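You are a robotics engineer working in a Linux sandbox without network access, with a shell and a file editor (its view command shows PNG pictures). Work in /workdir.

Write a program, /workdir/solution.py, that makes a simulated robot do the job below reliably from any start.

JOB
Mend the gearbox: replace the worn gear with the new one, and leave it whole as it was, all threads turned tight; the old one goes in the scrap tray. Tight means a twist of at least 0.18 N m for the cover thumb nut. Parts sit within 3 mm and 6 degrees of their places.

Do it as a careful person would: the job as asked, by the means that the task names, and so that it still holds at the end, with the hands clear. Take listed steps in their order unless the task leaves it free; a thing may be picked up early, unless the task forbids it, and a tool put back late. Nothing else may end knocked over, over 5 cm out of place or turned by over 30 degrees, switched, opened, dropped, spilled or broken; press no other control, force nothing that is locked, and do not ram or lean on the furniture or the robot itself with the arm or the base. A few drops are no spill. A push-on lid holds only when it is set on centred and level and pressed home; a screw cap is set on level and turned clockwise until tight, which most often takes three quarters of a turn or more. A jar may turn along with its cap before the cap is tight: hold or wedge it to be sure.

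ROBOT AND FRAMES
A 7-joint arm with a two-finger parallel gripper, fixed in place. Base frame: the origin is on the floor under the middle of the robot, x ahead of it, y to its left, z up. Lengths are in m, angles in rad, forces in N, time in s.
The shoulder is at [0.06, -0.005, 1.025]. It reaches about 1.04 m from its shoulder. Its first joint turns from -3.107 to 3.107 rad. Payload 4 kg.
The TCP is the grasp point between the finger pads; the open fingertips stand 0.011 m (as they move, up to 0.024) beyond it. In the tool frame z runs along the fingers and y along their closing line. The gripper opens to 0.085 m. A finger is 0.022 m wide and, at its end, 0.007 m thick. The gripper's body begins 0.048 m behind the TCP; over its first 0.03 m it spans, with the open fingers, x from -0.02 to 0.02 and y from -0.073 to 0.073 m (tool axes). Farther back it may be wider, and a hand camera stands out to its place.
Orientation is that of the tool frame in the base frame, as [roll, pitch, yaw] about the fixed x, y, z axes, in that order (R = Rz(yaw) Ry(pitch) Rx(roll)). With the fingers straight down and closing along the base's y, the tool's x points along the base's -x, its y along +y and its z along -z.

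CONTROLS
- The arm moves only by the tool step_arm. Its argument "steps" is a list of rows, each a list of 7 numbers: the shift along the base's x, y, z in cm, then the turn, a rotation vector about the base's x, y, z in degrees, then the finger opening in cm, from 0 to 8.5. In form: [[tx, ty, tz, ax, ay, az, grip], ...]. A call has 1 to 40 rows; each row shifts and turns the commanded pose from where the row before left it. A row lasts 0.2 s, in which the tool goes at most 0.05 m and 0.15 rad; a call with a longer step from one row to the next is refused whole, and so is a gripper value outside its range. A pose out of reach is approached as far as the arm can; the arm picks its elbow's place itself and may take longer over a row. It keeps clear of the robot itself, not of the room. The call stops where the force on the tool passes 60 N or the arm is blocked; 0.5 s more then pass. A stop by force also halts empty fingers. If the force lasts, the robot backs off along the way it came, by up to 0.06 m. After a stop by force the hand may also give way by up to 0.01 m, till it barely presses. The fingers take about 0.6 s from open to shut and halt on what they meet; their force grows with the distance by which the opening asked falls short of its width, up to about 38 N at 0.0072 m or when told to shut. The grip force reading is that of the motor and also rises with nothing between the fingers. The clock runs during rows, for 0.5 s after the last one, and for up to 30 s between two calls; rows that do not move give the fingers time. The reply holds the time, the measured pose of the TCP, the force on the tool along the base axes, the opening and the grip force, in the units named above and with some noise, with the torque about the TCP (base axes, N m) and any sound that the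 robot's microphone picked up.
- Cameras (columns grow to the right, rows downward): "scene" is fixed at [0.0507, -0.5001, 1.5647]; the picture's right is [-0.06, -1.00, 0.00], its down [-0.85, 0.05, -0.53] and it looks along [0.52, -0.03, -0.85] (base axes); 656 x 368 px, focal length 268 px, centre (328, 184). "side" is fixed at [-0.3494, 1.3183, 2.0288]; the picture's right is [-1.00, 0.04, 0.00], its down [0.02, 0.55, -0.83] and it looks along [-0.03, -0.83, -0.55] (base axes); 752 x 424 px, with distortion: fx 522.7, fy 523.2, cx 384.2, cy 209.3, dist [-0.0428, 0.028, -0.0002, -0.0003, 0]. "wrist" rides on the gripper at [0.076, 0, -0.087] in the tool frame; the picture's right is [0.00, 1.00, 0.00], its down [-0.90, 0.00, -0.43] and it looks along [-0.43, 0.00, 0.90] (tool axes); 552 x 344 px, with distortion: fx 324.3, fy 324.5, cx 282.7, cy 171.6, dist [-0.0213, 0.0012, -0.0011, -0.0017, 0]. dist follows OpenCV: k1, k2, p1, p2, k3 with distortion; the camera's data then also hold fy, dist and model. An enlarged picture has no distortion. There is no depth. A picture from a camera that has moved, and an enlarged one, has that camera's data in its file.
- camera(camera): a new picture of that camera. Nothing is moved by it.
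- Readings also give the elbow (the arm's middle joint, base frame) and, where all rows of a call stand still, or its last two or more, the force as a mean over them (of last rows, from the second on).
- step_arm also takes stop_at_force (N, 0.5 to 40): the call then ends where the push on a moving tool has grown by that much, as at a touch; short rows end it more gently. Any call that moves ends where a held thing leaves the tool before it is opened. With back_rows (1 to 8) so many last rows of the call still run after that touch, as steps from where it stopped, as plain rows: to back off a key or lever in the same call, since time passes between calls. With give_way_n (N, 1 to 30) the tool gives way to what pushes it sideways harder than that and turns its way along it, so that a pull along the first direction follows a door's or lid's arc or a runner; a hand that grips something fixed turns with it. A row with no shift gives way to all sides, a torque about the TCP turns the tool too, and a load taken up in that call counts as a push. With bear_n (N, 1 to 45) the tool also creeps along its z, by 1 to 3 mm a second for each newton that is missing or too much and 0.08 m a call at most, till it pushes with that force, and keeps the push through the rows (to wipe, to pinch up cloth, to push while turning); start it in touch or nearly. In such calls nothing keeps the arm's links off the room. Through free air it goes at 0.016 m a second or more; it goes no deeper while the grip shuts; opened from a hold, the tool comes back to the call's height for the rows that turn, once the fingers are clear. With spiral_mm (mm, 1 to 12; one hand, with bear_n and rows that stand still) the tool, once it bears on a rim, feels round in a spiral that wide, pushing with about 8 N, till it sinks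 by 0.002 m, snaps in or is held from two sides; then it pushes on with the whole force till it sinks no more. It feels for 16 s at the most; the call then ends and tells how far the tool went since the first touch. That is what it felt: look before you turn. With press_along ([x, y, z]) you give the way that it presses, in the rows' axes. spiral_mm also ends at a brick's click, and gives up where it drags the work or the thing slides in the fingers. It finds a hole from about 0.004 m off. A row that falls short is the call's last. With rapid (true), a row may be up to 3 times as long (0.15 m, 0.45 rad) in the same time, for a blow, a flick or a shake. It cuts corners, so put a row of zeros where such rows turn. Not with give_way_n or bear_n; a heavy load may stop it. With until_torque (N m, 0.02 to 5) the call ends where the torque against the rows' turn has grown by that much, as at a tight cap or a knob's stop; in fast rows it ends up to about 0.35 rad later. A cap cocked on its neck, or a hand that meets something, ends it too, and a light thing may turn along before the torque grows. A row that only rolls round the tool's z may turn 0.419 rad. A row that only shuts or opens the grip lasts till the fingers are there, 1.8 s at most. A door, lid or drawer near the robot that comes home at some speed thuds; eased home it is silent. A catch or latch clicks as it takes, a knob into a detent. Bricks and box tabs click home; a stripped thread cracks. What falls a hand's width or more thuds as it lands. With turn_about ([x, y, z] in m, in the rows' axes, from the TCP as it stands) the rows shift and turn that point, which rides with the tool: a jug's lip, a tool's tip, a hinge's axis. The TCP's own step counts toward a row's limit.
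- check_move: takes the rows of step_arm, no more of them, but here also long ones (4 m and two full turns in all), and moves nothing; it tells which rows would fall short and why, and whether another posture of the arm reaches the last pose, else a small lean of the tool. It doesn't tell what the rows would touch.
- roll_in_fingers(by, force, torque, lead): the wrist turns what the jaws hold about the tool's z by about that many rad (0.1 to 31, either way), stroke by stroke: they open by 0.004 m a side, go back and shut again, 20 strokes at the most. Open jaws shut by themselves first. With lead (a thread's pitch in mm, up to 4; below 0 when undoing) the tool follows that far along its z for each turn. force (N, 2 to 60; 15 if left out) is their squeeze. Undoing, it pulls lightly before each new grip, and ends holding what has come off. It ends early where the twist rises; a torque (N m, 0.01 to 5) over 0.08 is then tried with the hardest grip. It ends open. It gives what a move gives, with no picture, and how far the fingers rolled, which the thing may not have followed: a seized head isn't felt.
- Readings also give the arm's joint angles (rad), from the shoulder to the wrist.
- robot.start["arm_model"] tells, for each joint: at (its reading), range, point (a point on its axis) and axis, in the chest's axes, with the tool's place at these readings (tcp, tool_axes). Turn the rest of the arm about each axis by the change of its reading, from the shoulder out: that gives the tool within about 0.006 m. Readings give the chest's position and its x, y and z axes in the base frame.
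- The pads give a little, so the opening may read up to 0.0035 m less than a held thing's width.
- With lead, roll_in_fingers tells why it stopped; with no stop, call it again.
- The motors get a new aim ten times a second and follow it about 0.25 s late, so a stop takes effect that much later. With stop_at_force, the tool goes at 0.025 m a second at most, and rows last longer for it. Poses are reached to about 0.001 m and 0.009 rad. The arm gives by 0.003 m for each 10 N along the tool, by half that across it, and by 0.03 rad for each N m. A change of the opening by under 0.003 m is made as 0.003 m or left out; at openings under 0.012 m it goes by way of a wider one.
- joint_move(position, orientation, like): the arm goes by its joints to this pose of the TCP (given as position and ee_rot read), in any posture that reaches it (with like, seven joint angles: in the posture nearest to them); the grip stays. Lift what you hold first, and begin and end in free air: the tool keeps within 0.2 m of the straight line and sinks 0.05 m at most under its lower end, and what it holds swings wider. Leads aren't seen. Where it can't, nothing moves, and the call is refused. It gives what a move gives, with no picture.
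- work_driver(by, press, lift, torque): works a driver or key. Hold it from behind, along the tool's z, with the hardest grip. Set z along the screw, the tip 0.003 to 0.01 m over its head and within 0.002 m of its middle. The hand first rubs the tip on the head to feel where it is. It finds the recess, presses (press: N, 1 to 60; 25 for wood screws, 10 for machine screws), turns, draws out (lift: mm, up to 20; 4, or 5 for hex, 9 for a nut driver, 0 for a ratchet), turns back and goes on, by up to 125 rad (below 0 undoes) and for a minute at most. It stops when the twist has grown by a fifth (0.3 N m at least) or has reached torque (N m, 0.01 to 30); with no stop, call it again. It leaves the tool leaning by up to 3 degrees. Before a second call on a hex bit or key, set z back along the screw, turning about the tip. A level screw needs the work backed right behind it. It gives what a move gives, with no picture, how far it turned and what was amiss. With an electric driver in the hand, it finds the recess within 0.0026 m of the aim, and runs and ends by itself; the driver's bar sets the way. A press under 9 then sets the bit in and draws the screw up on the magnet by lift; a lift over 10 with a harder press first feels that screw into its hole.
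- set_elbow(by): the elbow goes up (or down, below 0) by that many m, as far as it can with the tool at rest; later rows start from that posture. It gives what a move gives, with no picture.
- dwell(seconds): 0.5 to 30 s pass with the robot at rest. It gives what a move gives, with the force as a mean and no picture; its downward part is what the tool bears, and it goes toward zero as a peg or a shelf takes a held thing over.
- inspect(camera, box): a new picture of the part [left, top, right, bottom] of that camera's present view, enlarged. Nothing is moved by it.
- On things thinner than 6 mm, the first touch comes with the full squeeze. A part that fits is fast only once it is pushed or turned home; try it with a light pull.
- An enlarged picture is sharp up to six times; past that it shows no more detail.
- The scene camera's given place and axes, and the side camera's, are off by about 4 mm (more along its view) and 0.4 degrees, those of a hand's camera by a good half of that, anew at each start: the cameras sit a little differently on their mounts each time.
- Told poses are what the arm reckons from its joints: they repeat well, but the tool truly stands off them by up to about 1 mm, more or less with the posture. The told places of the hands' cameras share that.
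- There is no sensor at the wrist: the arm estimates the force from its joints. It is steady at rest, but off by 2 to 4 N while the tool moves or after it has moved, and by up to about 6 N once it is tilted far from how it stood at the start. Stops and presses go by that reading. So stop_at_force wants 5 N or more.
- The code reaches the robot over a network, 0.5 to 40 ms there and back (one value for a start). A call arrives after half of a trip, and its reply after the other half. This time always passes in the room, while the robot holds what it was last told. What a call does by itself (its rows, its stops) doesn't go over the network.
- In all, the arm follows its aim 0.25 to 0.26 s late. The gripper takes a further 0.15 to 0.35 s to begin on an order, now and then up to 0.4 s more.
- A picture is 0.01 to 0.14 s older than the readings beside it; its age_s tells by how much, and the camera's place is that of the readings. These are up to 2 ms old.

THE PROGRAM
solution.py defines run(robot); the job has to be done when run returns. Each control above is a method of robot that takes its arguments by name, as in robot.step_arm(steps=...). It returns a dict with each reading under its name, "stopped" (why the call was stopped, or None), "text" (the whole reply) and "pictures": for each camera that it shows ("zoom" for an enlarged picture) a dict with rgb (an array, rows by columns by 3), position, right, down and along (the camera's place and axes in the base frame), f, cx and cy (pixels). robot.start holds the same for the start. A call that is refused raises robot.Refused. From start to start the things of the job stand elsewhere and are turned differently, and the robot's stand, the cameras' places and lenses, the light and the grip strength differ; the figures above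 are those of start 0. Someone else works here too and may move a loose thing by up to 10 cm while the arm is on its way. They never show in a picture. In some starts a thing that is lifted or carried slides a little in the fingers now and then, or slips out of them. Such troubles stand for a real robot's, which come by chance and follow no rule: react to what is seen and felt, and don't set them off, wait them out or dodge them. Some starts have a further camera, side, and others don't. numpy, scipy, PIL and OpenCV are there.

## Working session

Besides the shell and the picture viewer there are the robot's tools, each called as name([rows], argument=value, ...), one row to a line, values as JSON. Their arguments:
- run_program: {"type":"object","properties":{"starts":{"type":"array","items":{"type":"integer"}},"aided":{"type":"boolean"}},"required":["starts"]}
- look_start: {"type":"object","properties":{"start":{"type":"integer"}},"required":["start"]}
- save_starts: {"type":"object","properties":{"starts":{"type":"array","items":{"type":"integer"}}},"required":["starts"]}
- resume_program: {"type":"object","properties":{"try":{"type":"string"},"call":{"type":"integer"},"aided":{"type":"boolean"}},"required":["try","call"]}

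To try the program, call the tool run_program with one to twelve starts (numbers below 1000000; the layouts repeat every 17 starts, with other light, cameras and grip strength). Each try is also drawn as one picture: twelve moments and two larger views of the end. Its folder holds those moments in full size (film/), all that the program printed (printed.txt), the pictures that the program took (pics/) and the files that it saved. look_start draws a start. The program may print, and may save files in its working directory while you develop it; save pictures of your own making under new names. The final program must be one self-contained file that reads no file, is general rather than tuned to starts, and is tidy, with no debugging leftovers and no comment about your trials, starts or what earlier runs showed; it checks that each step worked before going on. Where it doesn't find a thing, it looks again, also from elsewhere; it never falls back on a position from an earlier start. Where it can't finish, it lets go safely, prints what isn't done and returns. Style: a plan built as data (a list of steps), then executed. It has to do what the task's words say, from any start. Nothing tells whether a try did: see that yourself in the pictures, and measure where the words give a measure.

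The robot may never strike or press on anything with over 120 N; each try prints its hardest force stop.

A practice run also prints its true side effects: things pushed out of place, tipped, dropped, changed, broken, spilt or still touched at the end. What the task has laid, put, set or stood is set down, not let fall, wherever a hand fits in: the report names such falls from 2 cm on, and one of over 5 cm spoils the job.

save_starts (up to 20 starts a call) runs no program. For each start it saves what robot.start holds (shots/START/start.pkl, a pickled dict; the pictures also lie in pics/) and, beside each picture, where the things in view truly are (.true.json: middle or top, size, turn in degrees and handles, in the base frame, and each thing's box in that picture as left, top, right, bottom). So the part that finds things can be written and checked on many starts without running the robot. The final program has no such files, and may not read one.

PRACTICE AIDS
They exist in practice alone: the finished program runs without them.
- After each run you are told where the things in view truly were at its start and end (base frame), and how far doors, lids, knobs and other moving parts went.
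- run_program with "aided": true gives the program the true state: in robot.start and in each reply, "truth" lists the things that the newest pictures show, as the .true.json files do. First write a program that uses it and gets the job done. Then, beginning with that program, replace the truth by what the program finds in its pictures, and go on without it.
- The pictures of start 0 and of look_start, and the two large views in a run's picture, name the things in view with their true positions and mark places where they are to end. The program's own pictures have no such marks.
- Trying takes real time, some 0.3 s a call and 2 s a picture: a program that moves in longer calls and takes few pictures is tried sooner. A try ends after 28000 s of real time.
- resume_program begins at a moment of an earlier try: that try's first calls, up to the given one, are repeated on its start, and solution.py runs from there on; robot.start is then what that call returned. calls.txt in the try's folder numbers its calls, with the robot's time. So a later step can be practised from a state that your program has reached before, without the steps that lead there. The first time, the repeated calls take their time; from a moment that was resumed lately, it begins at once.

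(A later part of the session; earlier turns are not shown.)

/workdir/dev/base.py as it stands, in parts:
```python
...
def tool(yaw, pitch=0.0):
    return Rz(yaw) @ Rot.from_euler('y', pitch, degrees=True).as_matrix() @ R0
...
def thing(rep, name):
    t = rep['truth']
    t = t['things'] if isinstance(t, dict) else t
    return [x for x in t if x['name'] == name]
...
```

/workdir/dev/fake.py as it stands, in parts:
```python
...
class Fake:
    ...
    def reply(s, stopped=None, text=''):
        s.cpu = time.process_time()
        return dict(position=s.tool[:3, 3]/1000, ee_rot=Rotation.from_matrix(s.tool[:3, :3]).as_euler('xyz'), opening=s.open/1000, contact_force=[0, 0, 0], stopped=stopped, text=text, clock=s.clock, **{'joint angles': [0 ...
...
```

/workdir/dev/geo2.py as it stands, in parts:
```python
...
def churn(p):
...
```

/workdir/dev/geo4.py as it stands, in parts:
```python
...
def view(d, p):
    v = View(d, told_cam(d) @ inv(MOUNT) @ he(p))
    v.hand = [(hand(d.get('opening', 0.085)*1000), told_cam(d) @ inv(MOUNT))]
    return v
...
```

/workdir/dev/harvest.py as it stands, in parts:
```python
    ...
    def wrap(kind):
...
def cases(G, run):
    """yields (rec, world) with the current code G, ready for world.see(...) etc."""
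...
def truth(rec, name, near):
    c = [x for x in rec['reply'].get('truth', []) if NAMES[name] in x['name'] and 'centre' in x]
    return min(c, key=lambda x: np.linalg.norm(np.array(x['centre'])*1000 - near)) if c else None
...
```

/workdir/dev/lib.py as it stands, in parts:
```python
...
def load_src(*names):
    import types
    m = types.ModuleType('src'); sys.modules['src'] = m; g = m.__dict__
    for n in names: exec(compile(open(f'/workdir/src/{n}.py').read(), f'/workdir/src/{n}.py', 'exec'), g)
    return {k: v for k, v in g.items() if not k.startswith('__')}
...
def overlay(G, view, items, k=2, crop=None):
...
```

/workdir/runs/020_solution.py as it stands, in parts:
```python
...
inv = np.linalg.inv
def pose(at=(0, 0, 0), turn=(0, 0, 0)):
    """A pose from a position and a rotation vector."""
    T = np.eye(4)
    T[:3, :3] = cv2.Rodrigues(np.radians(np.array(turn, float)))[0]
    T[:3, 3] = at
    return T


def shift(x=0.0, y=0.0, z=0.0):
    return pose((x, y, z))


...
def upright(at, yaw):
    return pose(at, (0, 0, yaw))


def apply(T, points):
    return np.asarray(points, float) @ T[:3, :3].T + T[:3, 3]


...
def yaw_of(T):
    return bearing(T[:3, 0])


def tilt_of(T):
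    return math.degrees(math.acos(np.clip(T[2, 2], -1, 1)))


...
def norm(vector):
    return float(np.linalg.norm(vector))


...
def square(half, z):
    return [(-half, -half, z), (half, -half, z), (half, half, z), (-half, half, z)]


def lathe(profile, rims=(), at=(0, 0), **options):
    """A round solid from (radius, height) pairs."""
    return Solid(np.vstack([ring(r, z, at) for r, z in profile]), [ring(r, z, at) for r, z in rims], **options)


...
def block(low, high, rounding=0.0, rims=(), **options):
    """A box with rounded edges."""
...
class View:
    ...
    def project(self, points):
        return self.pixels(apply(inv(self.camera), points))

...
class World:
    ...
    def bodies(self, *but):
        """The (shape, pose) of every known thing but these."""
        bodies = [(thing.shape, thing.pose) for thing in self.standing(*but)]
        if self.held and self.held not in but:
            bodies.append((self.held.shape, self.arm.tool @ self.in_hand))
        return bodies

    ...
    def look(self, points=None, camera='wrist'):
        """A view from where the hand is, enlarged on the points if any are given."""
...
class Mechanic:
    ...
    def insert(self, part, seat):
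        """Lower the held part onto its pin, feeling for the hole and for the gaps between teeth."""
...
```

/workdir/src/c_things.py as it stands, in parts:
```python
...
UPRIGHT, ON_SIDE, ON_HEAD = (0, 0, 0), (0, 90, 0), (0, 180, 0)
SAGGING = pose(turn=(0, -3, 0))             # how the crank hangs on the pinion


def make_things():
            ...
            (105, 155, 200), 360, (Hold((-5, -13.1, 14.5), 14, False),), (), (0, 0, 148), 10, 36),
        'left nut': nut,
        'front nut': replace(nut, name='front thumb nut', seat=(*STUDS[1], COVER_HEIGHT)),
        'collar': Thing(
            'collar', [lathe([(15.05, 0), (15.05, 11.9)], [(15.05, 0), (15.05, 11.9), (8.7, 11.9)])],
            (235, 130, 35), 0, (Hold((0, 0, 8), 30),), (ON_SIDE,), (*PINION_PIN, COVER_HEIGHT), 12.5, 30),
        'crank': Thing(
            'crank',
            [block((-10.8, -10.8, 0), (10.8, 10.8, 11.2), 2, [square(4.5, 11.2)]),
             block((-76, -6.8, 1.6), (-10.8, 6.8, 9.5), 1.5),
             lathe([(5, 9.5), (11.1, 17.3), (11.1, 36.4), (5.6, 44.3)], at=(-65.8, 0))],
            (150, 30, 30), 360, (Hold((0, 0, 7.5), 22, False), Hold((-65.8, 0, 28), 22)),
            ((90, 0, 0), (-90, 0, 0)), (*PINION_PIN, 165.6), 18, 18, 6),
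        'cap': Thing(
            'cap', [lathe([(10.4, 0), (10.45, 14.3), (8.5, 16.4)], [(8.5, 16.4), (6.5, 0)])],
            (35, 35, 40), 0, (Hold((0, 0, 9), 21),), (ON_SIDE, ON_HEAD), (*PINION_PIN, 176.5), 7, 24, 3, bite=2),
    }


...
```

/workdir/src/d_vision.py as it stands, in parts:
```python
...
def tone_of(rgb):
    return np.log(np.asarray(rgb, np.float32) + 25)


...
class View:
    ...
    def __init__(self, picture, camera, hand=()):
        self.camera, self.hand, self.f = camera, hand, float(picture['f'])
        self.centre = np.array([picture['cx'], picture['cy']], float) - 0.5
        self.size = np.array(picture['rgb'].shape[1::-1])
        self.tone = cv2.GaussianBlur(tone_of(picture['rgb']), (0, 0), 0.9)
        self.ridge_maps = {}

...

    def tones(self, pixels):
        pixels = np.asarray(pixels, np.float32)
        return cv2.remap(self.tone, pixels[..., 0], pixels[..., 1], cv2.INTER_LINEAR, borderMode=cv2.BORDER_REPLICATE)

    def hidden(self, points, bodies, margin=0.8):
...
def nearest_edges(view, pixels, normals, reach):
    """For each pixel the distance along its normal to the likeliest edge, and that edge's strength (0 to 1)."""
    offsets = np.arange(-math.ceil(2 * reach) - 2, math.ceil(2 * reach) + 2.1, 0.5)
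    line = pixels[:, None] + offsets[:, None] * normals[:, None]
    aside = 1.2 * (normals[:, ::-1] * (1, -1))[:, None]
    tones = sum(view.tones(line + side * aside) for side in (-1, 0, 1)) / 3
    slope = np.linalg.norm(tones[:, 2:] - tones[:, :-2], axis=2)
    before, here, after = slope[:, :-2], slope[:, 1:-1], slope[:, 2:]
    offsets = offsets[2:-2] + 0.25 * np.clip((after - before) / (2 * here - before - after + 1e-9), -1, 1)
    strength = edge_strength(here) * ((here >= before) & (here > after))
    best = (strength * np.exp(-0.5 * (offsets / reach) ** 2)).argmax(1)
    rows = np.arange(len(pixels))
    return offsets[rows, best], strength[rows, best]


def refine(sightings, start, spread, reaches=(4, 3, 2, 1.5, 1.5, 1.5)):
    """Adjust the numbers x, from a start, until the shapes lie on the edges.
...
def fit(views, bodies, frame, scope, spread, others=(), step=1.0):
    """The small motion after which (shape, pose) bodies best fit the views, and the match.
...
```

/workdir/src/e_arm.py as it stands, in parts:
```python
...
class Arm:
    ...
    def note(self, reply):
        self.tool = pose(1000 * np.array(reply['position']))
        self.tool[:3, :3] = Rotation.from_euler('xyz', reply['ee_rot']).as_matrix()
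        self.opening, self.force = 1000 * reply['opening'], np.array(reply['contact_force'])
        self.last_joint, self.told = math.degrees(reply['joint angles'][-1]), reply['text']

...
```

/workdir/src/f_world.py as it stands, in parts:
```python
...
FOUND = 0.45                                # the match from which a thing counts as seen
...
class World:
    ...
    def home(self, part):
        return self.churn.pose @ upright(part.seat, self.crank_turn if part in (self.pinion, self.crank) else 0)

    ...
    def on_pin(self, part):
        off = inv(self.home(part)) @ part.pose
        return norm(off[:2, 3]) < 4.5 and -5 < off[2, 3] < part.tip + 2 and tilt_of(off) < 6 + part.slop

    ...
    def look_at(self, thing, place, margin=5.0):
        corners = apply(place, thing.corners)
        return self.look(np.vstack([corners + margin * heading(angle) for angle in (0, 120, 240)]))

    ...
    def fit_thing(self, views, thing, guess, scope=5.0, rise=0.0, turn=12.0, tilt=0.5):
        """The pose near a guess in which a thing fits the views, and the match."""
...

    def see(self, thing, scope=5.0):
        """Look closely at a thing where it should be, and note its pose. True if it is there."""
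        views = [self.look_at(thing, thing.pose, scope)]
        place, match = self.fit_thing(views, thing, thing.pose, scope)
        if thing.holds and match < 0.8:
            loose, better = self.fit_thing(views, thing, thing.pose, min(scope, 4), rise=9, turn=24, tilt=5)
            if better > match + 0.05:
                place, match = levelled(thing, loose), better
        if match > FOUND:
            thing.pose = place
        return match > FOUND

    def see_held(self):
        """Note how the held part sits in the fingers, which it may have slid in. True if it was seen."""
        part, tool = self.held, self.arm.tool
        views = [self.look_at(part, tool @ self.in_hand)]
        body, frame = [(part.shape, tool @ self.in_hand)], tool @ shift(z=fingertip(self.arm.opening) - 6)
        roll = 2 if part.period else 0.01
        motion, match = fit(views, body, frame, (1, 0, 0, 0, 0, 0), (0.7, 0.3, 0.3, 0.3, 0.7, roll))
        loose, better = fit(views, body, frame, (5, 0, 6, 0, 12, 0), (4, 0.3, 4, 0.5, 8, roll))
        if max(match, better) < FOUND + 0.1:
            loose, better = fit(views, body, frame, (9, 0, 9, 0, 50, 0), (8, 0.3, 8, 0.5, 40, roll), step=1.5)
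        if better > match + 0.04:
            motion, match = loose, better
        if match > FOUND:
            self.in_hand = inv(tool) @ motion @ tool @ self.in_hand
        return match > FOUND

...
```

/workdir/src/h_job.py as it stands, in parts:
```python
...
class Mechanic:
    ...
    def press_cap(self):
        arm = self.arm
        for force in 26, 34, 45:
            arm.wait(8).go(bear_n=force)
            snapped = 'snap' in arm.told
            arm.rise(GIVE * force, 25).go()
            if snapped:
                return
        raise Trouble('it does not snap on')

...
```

```bash
cd /workdir; python - <<'E'
import re
p='src/d_vision.py'; s=open(p).read()
s=s.replace("""        self.tone = cv2.GaussianBlur(tone_of(picture['rgb']), (0, 0), 0.9)
""","""        self.rgb = cv2.GaussianBlur(picture['rgb'].astype(np.float32), (0, 0), 0.9)
        self.tone = tone_of(self.rgb)
""")
s=s.replace("""    def tones(self, pixels):
        pixels = np.asarray(pixels, np.float32)
        return cv2.remap(self.tone, pixels[..., 0], pixels[..., 1], cv2.INTER_LINEAR, borderMode=cv2.BORDER_REPLICATE)
""","""    def colours(self, pixels):
        pixels = np.asarray(pixels, np.float32)
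        return cv2.remap(self.rgb, pixels[..., 0], pixels[..., 1], cv2.INTER_LINEAR, borderMode=cv2.BORDER_REPLICATE)

    def tones(self, pixels):
        return tone_of(self.colours(pixels))
""")
s=s.replace("""    tones = sum(view.tones(line + side * aside) for side in (-1, 0, 1)) / 3
    slope = np.linalg.norm(tones[:, 2:] - tones[:, :-2], axis=2)
""","""    colours = sum(view.colours(line + side * aside) for side in (-1, 0, 1)) / 3
    slope = np.linalg.norm((colours[:, 2:] - colours[:, :-2]) / (colours.mean(1, keepdims=True) + 25), axis=2)
""")
open('/tmp/d_new.py','w').write(s)
E
cp src/d_vision.py /tmp/d_old.py
cat > /tmp/t.py <<'E'
import sys; sys.path.insert(0,'/workdir/dev')
from harvest import *
import shutil
res={}
for ver in 'old','new':
    shutil.copy(f'/tmp/d_{ver}.py','/workdir/src/d_vision.py')
    G=load_src('a_head','b_solids','c_things','d_vision','e_arm','f_world'); globals().update({k:v for k,v in G.items() if k not in('run','replay')})
    for run in sorted(glob.glob('runs/020_start*')):
        run=os.path.basename(run)
        for rec,w in cases(G,run):
            t=w.things[rec['name']]; v=w.look()
            tr=truth(rec,rec['name'],apply(rec['result'],t.middle)); c=np.array(tr['centre'])*1000
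            g=upright((0,0,0),tr['yaw'])@pose(turn=(0,-tr['tilt']*(t.name=='crank'),0)); g[:3,3]=c-apply(g,t.middle)
            fr=pose(c)
            mo,mt=fit([v],[(t.shape,g)],fr,(2,2,0,0,0,0),(3,3,.01,.01,.01,1),w.bodies(t))
            g=mo@g
            mo2,mt2=fit([v],[(t.shape,g)],pose(apply(g,t.middle)),(0,0,0,0,0,0),(30,30,30,.01,.01,1),w.bodies(t))
            res.setdefault((run,rec['n'],rec['kind'],t.name,tr['tilt']),[]).append(f"{mt:.2f} {mt2:.2f} dz {(apply(mo2@g,t.middle)-apply(g,t.middle))[2]:5.1f}")
for k in sorted(res,key=lambda k:(k[3],k[2])): print(k,res[k])
E
python /tmp/t.py
```

```text
('020_start0', 23, 'see', 'cap', 2) ['0.79 0.81 dz  -0.3', '0.79 0.80 dz  -0.1']
('020_start0', 32, 'see', 'cap', 0) ['0.83 0.87 dz   0.8', '0.82 0.87 dz   0.9']
('020_start10', 22, 'see', 'cap', 2) ['0.79 0.79 dz   0.2', '0.79 0.80 dz   0.3']
('020_start10', 31, 'see', 'cap', 0) ['0.86 0.91 dz   0.8', '0.87 0.92 dz   0.9']
('020_start14', 23, 'see', 'cap', 2) ['0.75 0.74 dz   0.2', '0.76 0.74 dz   0.5']
('020_start14', 32, 'see', 'cap', 0) ['0.82 0.83 dz   0.2', '0.82 0.82 dz   0.3']
('020_start16', 24, 'see', 'cap', 2) ['0.75 0.76 dz  -0.3', '0.76 0.75 dz   0.1']
('020_start16', 33, 'see', 'cap', 0) ['0.88 0.88 dz  -0.0', '0.88 0.88 dz   0.1']
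('020_start5', 25, 'see', 'cap', 2) ['0.76 0.82 dz  -0.9', '0.80 0.84 dz  -0.7']
('020_start5', 34, 'see', 'cap', 0) ['0.80 0.81 dz  -0.5', '0.81 0.81 dz  -0.2']
('020_start7', 23, 'see', 'cap', 2) ['0.73 0.78 dz  -0.9', '0.74 0.79 dz  -0.8']
('020_start7', 32, 'see', 'cap', 0) ['0.69 0.83 dz  -1.7', '0.70 0.83 dz  -1.6']
('020_start0', 28, 'see_held', 'cap', 2) ['0.63 0.69 dz   0.8', '0.63 0.71 dz   1.0']
('020_start10', 27, 'see_held', 'cap', 1) ['0.84 0.87 dz   0.3', '0.83 0.87 dz   0.4']
('020_start14', 28, 'see_held', 'cap', 1) ['0.63 0.67 dz  -0.5', '0.65 0.66 dz  -0.3']
('020_start16', 29, 'see_held', 'cap', 2) ['0.65 0.66 dz  -0.2', '0.68 0.68 dz  -0.0']
('020_start5', 30, 'see_held', 'cap', 2) ['0.48 0.82 dz  -1.7', '0.69 0.82 dz  -1.4']
('020_start7', 28, 'see_held', 'cap', 1) ['0.73 0.80 dz  -0.6', '0.77 0.80 dz  -0.3']
('020_start0', 35, 'see', 'crank', 7) ['0.78 0.78 dz   0.0', '0.78 0.78 dz   1.2']
('020_start0', 44, 'see', 'crank', 1) ['0.68 0.68 dz   0.7', '0.69 0.70 dz   0.7']
('020_start10', 34, 'see', 'crank', 8) ['0.75 0.74 dz   2.5', '0.74 0.75 dz   2.5']
('020_start10', 43, 'see', 'crank', 8) ['0.71 0.72 dz  -0.2', '0.65 0.65 dz  -0.1']
('020_start10', 46, 'see', 'crank', 8) ['0.71 0.70 dz   0.7', '0.77 0.77 dz  -0.1']
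('020_start10', 55, 'see', 'crank', 1) ['0.76 0.80 dz   0.9', '0.79 0.82 dz   1.0']
('020_start14', 35, 'see', 'crank', 7) ['0.85 0.85 dz   0.1', '0.85 0.85 dz   0.2']
('020_start14', 44, 'see', 'crank', 1) ['0.82 0.82 dz  -0.4', '0.82 0.82 dz  -0.4']
('020_start16', 36, 'see', 'crank', 7) ['0.83 0.83 dz   0.0', '0.82 0.82 dz   0.8']
('020_start16', 45, 'see', 'crank', 1) ['0.73 0.73 dz   0.3', '0.73 0.72 dz  -0.0']
('020_start5', 37, 'see', 'crank', 7) ['0.72 0.72 dz  -0.0', '0.75 0.76 dz   0.6']
('020_start5', 46, 'see', 'crank', 1) ['0.68 0.67 dz   2.0', '0.68 0.67 dz   0.2']
('020_start7', 35, 'see', 'crank', 7) ['0.83 0.83 dz  -0.1', '0.84 0.83 dz  -0.1']
('020_start7', 44, 'see', 'crank', 1) ['0.75 0.83 dz  -1.0', '0.75 0.84 dz  -1.0']
('020_start0', 40, 'see_held', 'crank', 7) ['0.72 0.72 dz  -0.3', '0.71 0.72 dz   0.0']
('020_start10', 51, 'see_held', 'crank', 2) ['0.78 0.78 dz   0.3', '0.77 0.77 dz   0.3']
('020_start14', 40, 'see_held', 'crank', 1) ['0.72 0.73 dz  -0.1', '0.71 0.71 dz   0.4']
('020_start16', 41, 'see_held', 'crank', 1) ['0.77 0.78 dz  -0.4', '0.76 0.78 dz   1.1']
('020_start5', 42, 'see_held', 'crank', 2) ['0.67 0.74 dz  -3.3', '0.67 0.74 dz  -2.8']
('020_start7', 40, 'see_held', 'crank', 1) ['0.72 0.72 dz   0.1', '0.72 0.72 dz  -0.1']
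```

```bash
cd /workdir; cat > /tmp/t.py <<'E'
import sys; sys.path.insert(0,'/workdir/dev')
from harvest import *
G=load_src('a_head','b_solids','c_things','d_vision','e_arm','f_world'); globals().update({k:v for k,v in G.items() if k not in('run','replay')})
ims=[]
for run,ns in (('020_start0',(35,40,44)),('020_start5',(42,46)),('020_start10',(55,))):
    for rec,w in cases(G,run):
        if rec['n'] not in ns: continue
        t=w.things[rec['name']]; v=w.look()
        tr=truth(rec,rec['name'],apply(rec['result'],t.middle)); c=np.array(tr['centre'])*1000
        g=upright((0,0,0),tr['yaw'])@pose(turn=(0,-tr['tilt']*(t.name=='crank'),0)); g[:3,3]=c-apply(g,t.middle)
        mo,mt=fit([v],[(t.shape,g)],pose(c),(2,2,0,0,0,0),(3,3,1,.01,.01,1),w.bodies(t)); g=mo@g
        im=overlay(G,v,[(t.shape,g,w.bodies(t))],3); u=v.project(apply(g,t.corners))*3
        lo=np.maximum(u.min(0)-25,0).astype(int); hi=(u.max(0)+25).astype(int)
        im=im[lo[1]:hi[1],lo[0]:hi[0]]
        if im.shape[1]>im.shape[0]: im=np.rot90(im).copy()
        ims.append(cv2.resize(im,None,fx=900/im.shape[0],fy=900/im.shape[0])[:899])
cv2.imwrite('/tmp/a.png',np.hstack(ims))
E
python /tmp/t.py
```

```text
(no output)
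```

View /tmp/a.png

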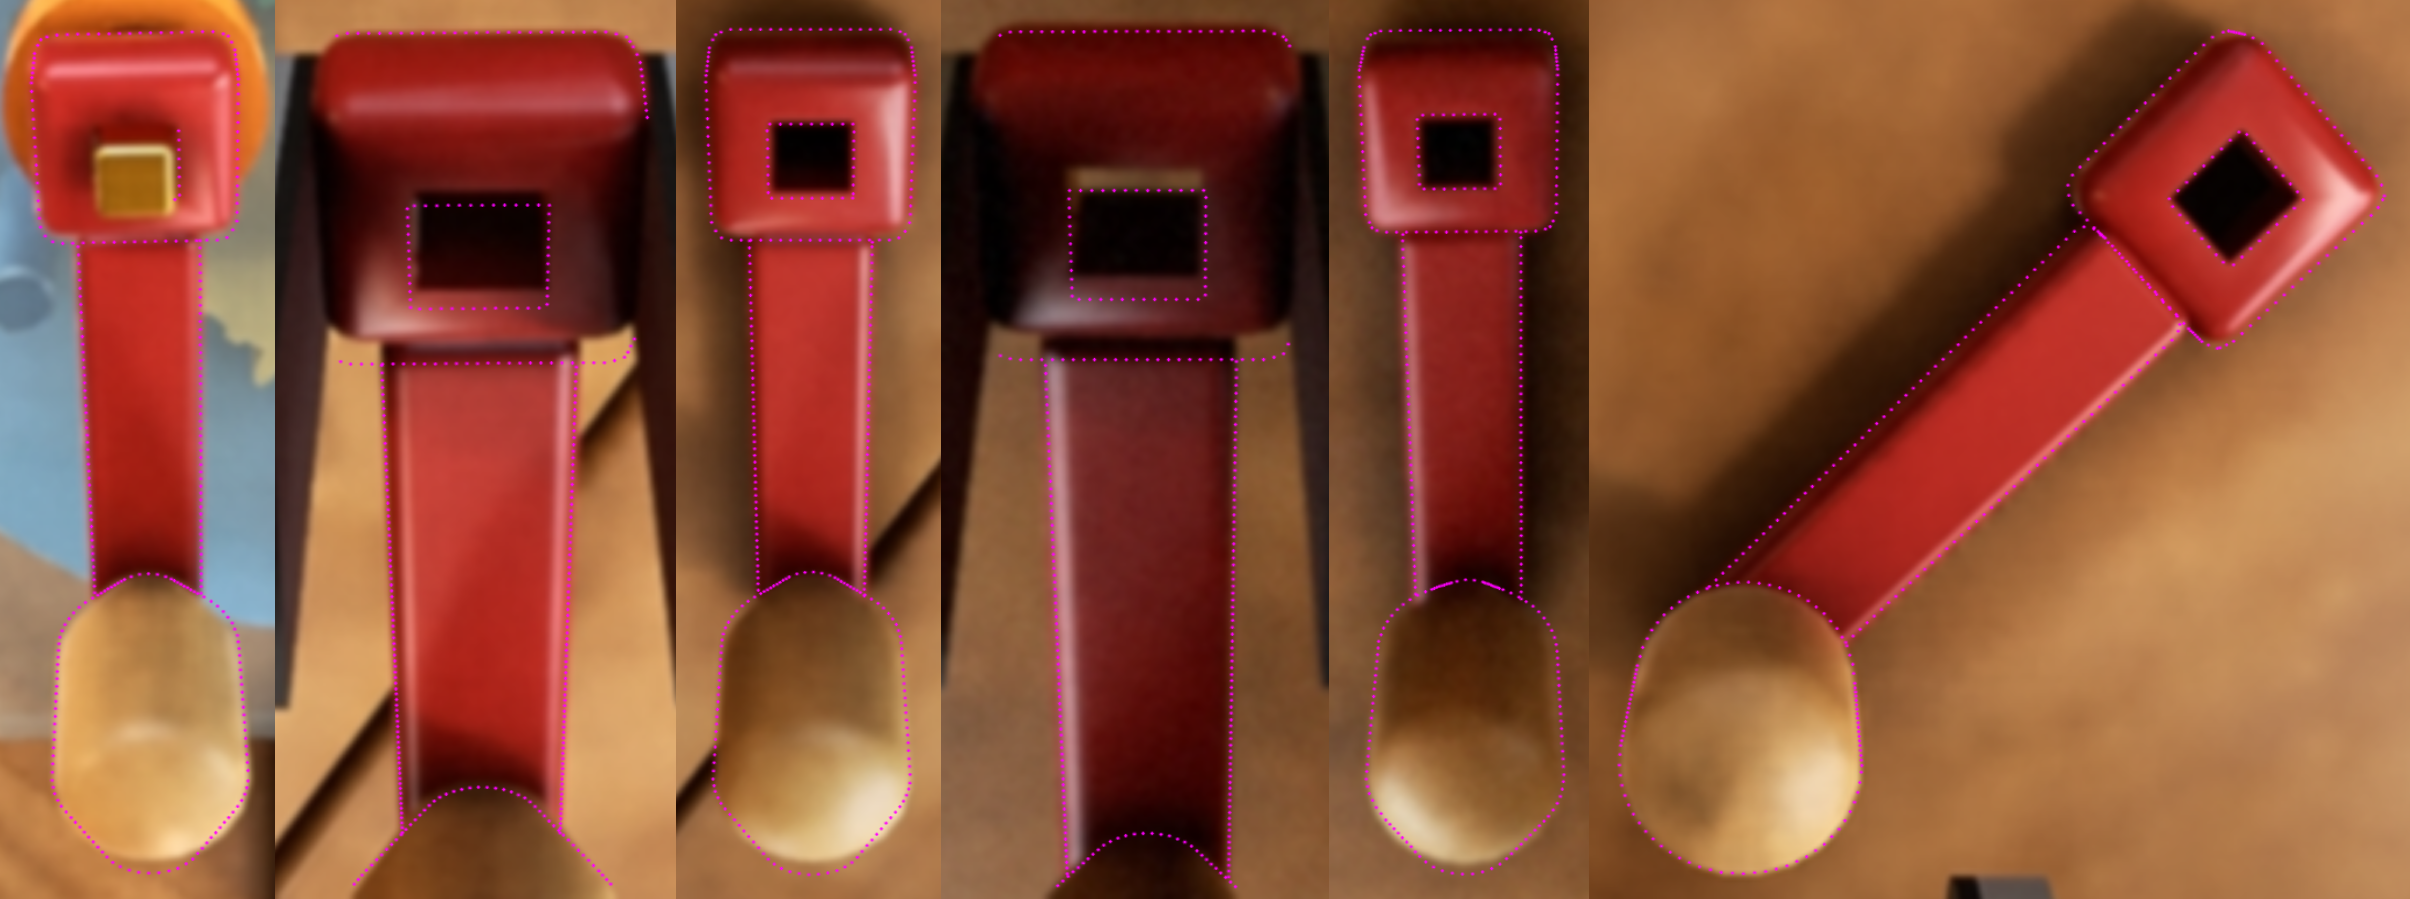

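```bash
cd /workdir; cp /tmp/d_new.py src/d_vision.py; cat > dev/dims.py <<'E'
"""coordinate descent of model dimensions on harvested cases"""
import sys; sys.path.insert(0,'/workdir/dev')
from harvest import *
G=load_src('a_head','b_solids','c_things','d_vision','e_arm','f_world'); globals().update({k:v for k,v in G.items() if k not in('run','replay')})
def collect(runs, names, start):
    out=[]
    for run in runs:
        for rec,w in cases(G,run):
            if rec['name'] not in names: continue
            t=w.things[rec['name']]; v=w.look(); tr=truth(rec,rec['name'],apply(rec['result'],t.middle))
            g=start(rec,w,t,tr)
            if g is None: continue
            out.append([v,g,w.bodies(t),rec])
    return out
def score(items, shape, update=False, spread=(3,3,.3,.3,.3,1)):
    tot=[]
    for it in items:
        v,g,others,rec=it
        fr=pose(g[:3,3])
        mo=lambda x: fr@pose(x[:3],x[3:])@inv(fr)
        x,m=refine(lambda x:[(v,shape,mo(x)@g,others)],np.zeros(6),spread,(2,1.5,1.5))
        if update: it[1]=mo(x*[1,1,0,0,0,1])@g
        tot.append(m)
    return np.mean(tot)
def descend(items, make, P, steps=(0.6,0.3,0.15), **k):
    for step in steps:
        score(items,make(**P),True,**k); best=score(items,make(**P),**k)
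        for key in P:
            for sg in 1,-1:
                moved=False
                while True:
                    Q=dict(P); Q[key]=P[key]+sg*step
                    s=score(items,make(**Q),**k)
                    if s>best+0.0007: best,P,moved=s,Q,True
                    else: break
                if moved: break
        print(round(best,3),{k:round(v,2) for k,v in P.items()},flush=True)
    return P
E
cat > /tmp/t.py <<'E'
import sys; sys.path.insert(0,'/workdir/dev')
from dims import *
def start(rec,w,t,tr):
    c=np.array(tr['centre'])*1000
    g=upright((0,0,0),tr['yaw'])@pose(turn=(0,-tr['tilt'],0)); g[:3,3]=c-apply(g,t.middle)
    if rec['kind']=='see_held' and tr['tilt']<3: return None
    if c[2]<780: g[2,3]=w.table
    mo,mt=fit([w.look()],[(t.shape,g)],pose(c),(2,2,0,0,0,0),(3,3,.01,.01,.01,1),w.bodies(t)); return mo@g
items=collect([os.path.basename(r) for r in glob.glob('runs/020_start*')],['crank'],start)
def make(h,H,r,hole,w,z0,z1,ar,R,kx,k0,k1,kr):
    a=np.radians([0,30,60,90])
    prof=[(R-kr+kr*np.cos(t),k0+kr-kr*np.sin(t)) for t in a[:3]]+[(R-kr+kr*np.cos(t)+1e-3,k1-kr+kr*np.sin(t)) for t in a]
    return [block((-h,-h,0),(h,h,H),r,[square(hole,H)]), block((-76,-w,z0),(-h,w,z1),ar), lathe(prof,at=(kx,0))]
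print(len(items))
descend(items,make,dict(h=10.8,H=11.2,r=2.8,hole=4.3,w=6.8,z0=1.6,z1=9.5,ar=1.5,R=11,kx=-65.8,k0=9.5,k1=44.3,kr=9))
E
time python /tmp/t.py
```

```text
15
0.819 {'h': 10.8, 'H': 10.6, 'r': 2.8, 'hole': 4.3, 'w': 6.8, 'z0': 0.4, 'z1': 10.1, 'ar': 1.5, 'R': 11, 'kx': -65.8, 'k0': 10.7, 'k1': 43.7, 'kr': 9}
0.82 {'h': 10.8, 'H': 10.6, 'r': 2.8, 'hole': 4.3, 'w': 6.8, 'z0': 0.4, 'z1': 10.1, 'ar': 1.5, 'R': 11, 'kx': -65.8, 'k0': 10.4, 'k1': 43.7, 'kr': 9}
0.824 {'h': 10.8, 'H': 10.6, 'r': 2.8, 'hole': 4.3, 'w': 6.8, 'z0': 0.4, 'z1': 10.1, 'ar': 1.5, 'R': 11.15, 'kx': -65.8, 'k0': 10.4, 'k1': 43.4, 'kr': 9}
real	0m16.726s
user	0m16.626s
sys	0m0.312s
```

```bash
cd /workdir; python - <<'E'
p='src/c_things.py'; s=open(p).read()
s=s.replace("""            [block((-10.8, -10.8, 0), (10.8, 10.8, 11.2), 2, [square(4.5, 11.2)]),
             block((-76, -6.8, 1.6), (-10.8, 6.8, 9.5), 1.5),
             lathe([(5, 9.5), (11.1, 17.3), (11.1, 36.4), (5.6, 44.3)], at=(-65.8, 0))],
""","""            [block((-10.8, -10.8, 0), (10.8, 10.8, 10.7), 2.8, [square(4.3, 10.7)]),
             block((-76, -6.8, 0.4), (-10.8, 6.8, 10), 1.5),
             lathe([(6.6, 11.6), (9.9, 14.9), (11.1, 19.4), (11.1, 34.4), (9.9, 38.9), (6.6, 42.2), (2.1, 43.4)],
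                   at=(-65.8, 0))],
""")
s=s.replace("""SAGGING = pose(turn=(0, -3, 0))             # how the crank hangs on the pinion
""","""SAGS = pose(turn=(0, -3, 0)), pose(turn=(0, -7.5, 0))       # how the crank hangs with the cap on, and with it off
""")
open(p,'w').write(s)
p='src/f_world.py'; s=open(p).read()
s=s.replace("SAGGING","SAGS[0]")
old=s[s.index("    def see(self, thing"):s.index("    def see_held")]
new='''    def fit_on_pin(self, views, part):
        """The pose in which a part on its pin fits the views, down in its seat or else caught higher up."""
        seat, found = upright(self.home(part)[:3, 3], yaw_of(part.pose)), []
        for height in np.arange(0, part.tip + 2, 4):
            for sag in SAGS if part is self.crank else [np.eye(4)]:
                place, match = self.fit_thing(views, part, shift(z=height) @ seat @ sag, scope=2, rise=bool(height),
                                              turn=18, tilt=part.slop / 3)
                found.append((match - 0.06 * bool(height), place, match))
            if max(found, key=first)[0] > 0.72:
                break
        return max(found, key=first)[1:]

    def see(self, thing, scope=8.0):
        """Look closely at a thing where it should be, and note its pose. True if it is there."""
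        views = [self.look_at(thing, thing.pose, scope)]
        if thing.holds and self.on_pin(thing):
            place, match = self.fit_on_pin(views, thing)
        else:
            place, match = self.fit_thing(views, thing, thing.pose, scope)
        if match > FOUND:
            thing.pose = place
        return match > FOUND

'''
s=s.replace(old,new)
open(p,'w').write(s)
p='src/h_job.py'; s=open(p).read()
s=s.replace("SAGGING","SAGS[0]").replace("'snap' in arm.told","'snap' in arm.heard")
open(p,'w').write(s)
p='src/e_arm.py'; s=open(p).read()
s=s.replace("self.last_joint, self.told = math.degrees(reply['joint angles'][-1]), reply['text']","self.last_joint, self.heard = math.degrees(reply['joint angles'][-1]), str(reply.get('heard'))")
open(p,'w').write(s)
E
cat > dev/t_see.py <<'E'
import sys; sys.path.insert(0,'/workdir/dev')
from harvest import *
G=load_src('a_head','b_solids','c_things','d_vision','e_arm','f_world'); globals().update({k:v for k,v in G.items() if k not in('run','replay')})
runs=[os.path.basename(r) for r in sorted(glob.glob('runs/'+sys.argv[1]))]; want=sys.argv[2:]
M=[]; f0=G['fit']
def f1(*a,**k):
    r=f0(*a,**k); M.append(round(r[1],2)); return r
G['fit']=f1
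rows=[]
for run in runs:
    for rec,w in cases(G,run):
        if want and not any(x in rec['name']+rec['kind'] for x in want): continue
        t=w.things[rec['name']]; M.clear(); t0=time.time()
        ok=w.see(t,*rec['args']) if rec['kind']=='see' else getattr(w,rec['kind'])()
        P=w.arm.tool@w.in_hand if rec['kind']=='see_held' else t.pose
        tr=truth(rec,rec['name'],apply(P,t.middle))
        e=(apply(P,t.middle)-np.array(tr['centre'])*1000)@w.churn.pose[:3,:3] if tr else None
        rows.append((rec['name'],rec['kind'],f"{run} {rec['n']:3d} {ok} {M} z {P[2,3]-w.table:.1f} err {e} dyaw {wrap(yaw_of(P)-tr['yaw'],t.period or 1) if tr else 0:.1f} tilt {tilt_of(P):.1f}/{tr and tr['tilt']} {time.time()-t0:.1f}s"))
for r in sorted(rows): print(*r)
E
python dev/t_see.py '020_start*' crank capsee
```

```text
cap see 020_start0  23 True [] z 176.4 err [-1.41  0.19  0.47] dyaw 0.2 tilt 1.5/2 0.2s
cap see 020_start0  32 True [] z -0.1 err [-0.93 -0.19  0.95] dyaw 0.2 tilt 0.1/0 0.2s
cap see 020_start10  22 True [] z 176.6 err [ 0.29 -0.71  0.24] dyaw 0.1 tilt 1.0/2 0.2s
cap see 020_start10  31 True [] z 0.1 err [-0.12 -0.23  0.78] dyaw 0.1 tilt 0.2/0 0.2s
cap see 020_start14  23 True [] z 176.7 err [-1.15 -0.66 -0.2 ] dyaw 0.1 tilt 1.5/2 0.2s
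cap see 020_start14  32 True [] z 0.2 err [-1.51 -0.56  0.24] dyaw 0.1 tilt 0.2/0 0.2s
cap see 020_start16  24 True [] z 176.8 err [-1.47 -0.12 -0.31] dyaw 0.1 tilt 1.6/2 0.2s
cap see 020_start16  33 True [] z 0.1 err [-1.08 -0.52  0.01] dyaw 0.1 tilt 0.2/0 0.2s
cap see 020_start5  25 True [] z 176.2 err [-0.97 -1.2  -0.51] dyaw 0.3 tilt 0.8/2 0.2s
cap see 020_start5  34 True [] z -0.3 err [-1.11 -1.96 -0.  ] dyaw 0.3 tilt 0.2/0 0.2s
cap see 020_start7  23 True [] z 176.7 err [ 0.89 -0.23 -0.71] dyaw 0.3 tilt 1.1/2 0.2s
cap see 020_start7  32 True [] z -0.6 err [ 1.17 -0.27 -0.99] dyaw 0.3 tilt 0.4/0 0.2s
cap see_held 020_start0  28 True [] z 27.9 err [-1.64 -0.54  0.9 ] dyaw 0.0 tilt 1.2/2 0.2s
cap see_held 020_start10  27 True [] z 27.8 err [0.71 0.57 0.51] dyaw 0.2 tilt 0.3/1 0.3s
cap see_held 020_start14  28 True [] z 27.8 err [-0.87  0.39 -0.19] dyaw -0.1 tilt 1.2/1 0.2s
cap see_held 020_start16  29 True [] z 28.1 err [-1.43  0.74  0.02] dyaw 0.2 tilt 0.2/2 0.2s
cap see_held 020_start5  30 True [] z 27.9 err [-0.84 -2.11 -0.84] dyaw 0.3 tilt 0.7/2 0.2s
cap see_held 020_start7  28 True [] z 28.0 err [ 0.24 -0.35 -0.34] dyaw 0.2 tilt 0.4/1 0.2s
crank see 020_start0  35 True [] z 165.7 err [-1.2   0.04  0.41] dyaw 0.0 tilt 6.4/7 0.3s
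crank see 020_start0  44 True [] z -0.2 err [-0.98 -0.27  1.19] dyaw -0.2 tilt 0.3/1 0.2s
crank see 020_start10  34 True [] z 165.7 err [ 0.6 -1.1 -0.1] dyaw -0.1 tilt 6.8/8 0.3s
crank see 020_start10  43 True [] z 149.5 err [  2.34  -5.31 -12.33] dyaw -3.1 tilt 0.1/8 0.3s
crank see 020_start10  46 True [] z 158.3 err [ 1.42 -1.73 -3.52] dyaw -2.1 tilt 0.1/8 0.2s
crank see 020_start10  55 True [] z -0.0 err [ 0.93 -0.71  1.11] dyaw 0.3 tilt 0.1/1 0.2s
crank see 020_start14  35 True [] z 166.0 err [-1.15 -0.04 -1.04] dyaw -0.0 tilt 7.6/7 0.2s
crank see 020_start14  44 True [] z 0.2 err [-0.13  0.57  0.53] dyaw -0.3 tilt 0.4/1 0.2s
crank see 020_start16  36 True [] z 165.8 err [-1.62  0.62 -0.53] dyaw 0.1 tilt 6.2/7 0.2s
crank see 020_start16  45 True [] z -0.1 err [-1.59 -0.23  0.25] dyaw 0.4 tilt 0.2/1 0.2s
crank see 020_start5  37 True [] z 165.6 err [-0.9  -1.99 -0.39] dyaw -0.6 tilt 6.4/7 0.3s
crank see 020_start5  46 True [] z -0.1 err [-0.71 -0.8   0.66] dyaw -0.1 tilt 0.1/1 0.2s
crank see 020_start7  35 True [] z 166.0 err [ 0.15 -0.34 -1.65] dyaw -0.2 tilt 7.9/7 0.2s
crank see 020_start7  44 True [] z 0.1 err [-0.62  0.03  0.01] dyaw -0.2 tilt 0.4/1 0.2s
crank see_held 020_start0  40 True [] z 26.4 err [-4.27 -2.29 -4.89] dyaw 0.5 tilt 4.8/7 0.3s
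crank see_held 020_start10  51 True [] z 21.3 err [-4.51 -1.3  -7.01] dyaw -0.9 tilt 1.2/2 0.2s
crank see_held 020_start14  40 True [] z 28.0 err [ 0.23 -0.09 -0.72] dyaw -0.3 tilt 1.2/1 0.2s
crank see_held 020_start16  41 True [] z 27.6 err [-2.76 -1.15 -2.36] dyaw -0.5 tilt 0.7/1 0.2s
crank see_held 020_start5  42 True [] z 27.4 err [ 0.81 -2.83 -3.31] dyaw 0.4 tilt 0.8/2 0.2s
crank see_held 020_start7  40 True [] z 28.1 err [ 0.49 -0.06 -1.56] dyaw 0.4 tilt 0.4/1 0.3s
```

```bash
cd /workdir; python - <<'E'
p='src/f_world.py'; s=open(p).read()
old=s[s.index("        roll = 2 if part.period"):s.index("        if match > FOUND:\n            self.in_hand")]
new='''        roll = 2 if part.period else 0.01
        motion, match = fit(views, body, frame, (1, 0, 0, 0, 0, 0), (0.7, 0.3, 0.3, 0.3, 0.7, roll))
        for enough, gain, slide, drop, pivot in (1, 0.04, 1, 7, 12), (FOUND + 0.15, 0.1, 9, 9, 50):
            if match < enough:
                moved, better = fit(views, body, frame, (slide, 0, drop, 0, pivot, 0),
                                    (0.3 * slide, 0.3, drop, 0.5, pivot, roll), step=1 + (slide > 1) / 2)
                if better > match + gain:
                    motion, match = moved, better
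'''
s=s.replace(old,new)
open(p,'w').write(s)
E
sed -i "s/^G=load_src.*/&\nG=G['fit'].__globals__/" dev/t_see.py; python dev/t_see.py '020_start*' held
```

```text
cap see_held 020_start0  28 True [0.76, 0.82] z 28.1 err [-1.47 -0.51  1.12] dyaw 0.0 tilt 1.2/2 0.2s
cap see_held 020_start10  27 True [0.9, 0.9] z 27.8 err [0.71 0.57 0.51] dyaw 0.2 tilt 0.3/1 0.2s
cap see_held 020_start14  28 True [0.77, 0.79] z 27.8 err [-0.87  0.39 -0.19] dyaw -0.1 tilt 1.2/1 0.2s
cap see_held 020_start16  29 True [0.68, 0.59] z 28.1 err [-1.43  0.74  0.02] dyaw 0.2 tilt 0.2/2 0.2s
cap see_held 020_start5  30 True [0.85, 0.66] z 27.9 err [-0.84 -2.11 -0.84] dyaw 0.3 tilt 0.7/2 0.1s
cap see_held 020_start7  28 True [0.81, 0.82] z 28.0 err [ 0.24 -0.35 -0.34] dyaw 0.2 tilt 0.4/1 0.2s
crank see_held 020_start0  40 True [0.54, 0.79] z 31.8 err [-1.87 -0.4   0.3 ] dyaw 0.3 tilt 5.0/7 0.2s
crank see_held 020_start10  51 True [0.54, 0.65] z 32.1 err [-0.5  -0.44  2.23] dyaw -0.2 tilt 2.2/2 0.2s
crank see_held 020_start14  40 True [0.75, 0.79] z 28.0 err [ 0.23 -0.09 -0.72] dyaw -0.3 tilt 1.2/1 0.2s
crank see_held 020_start16  41 True [0.66, 0.63] z 28.1 err [-2.07 -1.02 -1.29] dyaw -0.8 tilt 0.4/1 0.2s
crank see_held 020_start5  42 True [0.84, 0.82] z 27.4 err [ 0.81 -2.83 -3.31] dyaw 0.4 tilt 0.8/2 0.2s
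crank see_held 020_start7  40 True [0.8, 0.81] z 28.1 err [ 0.49 -0.06 -1.56] dyaw 0.4 tilt 0.4/1 0.2s
```

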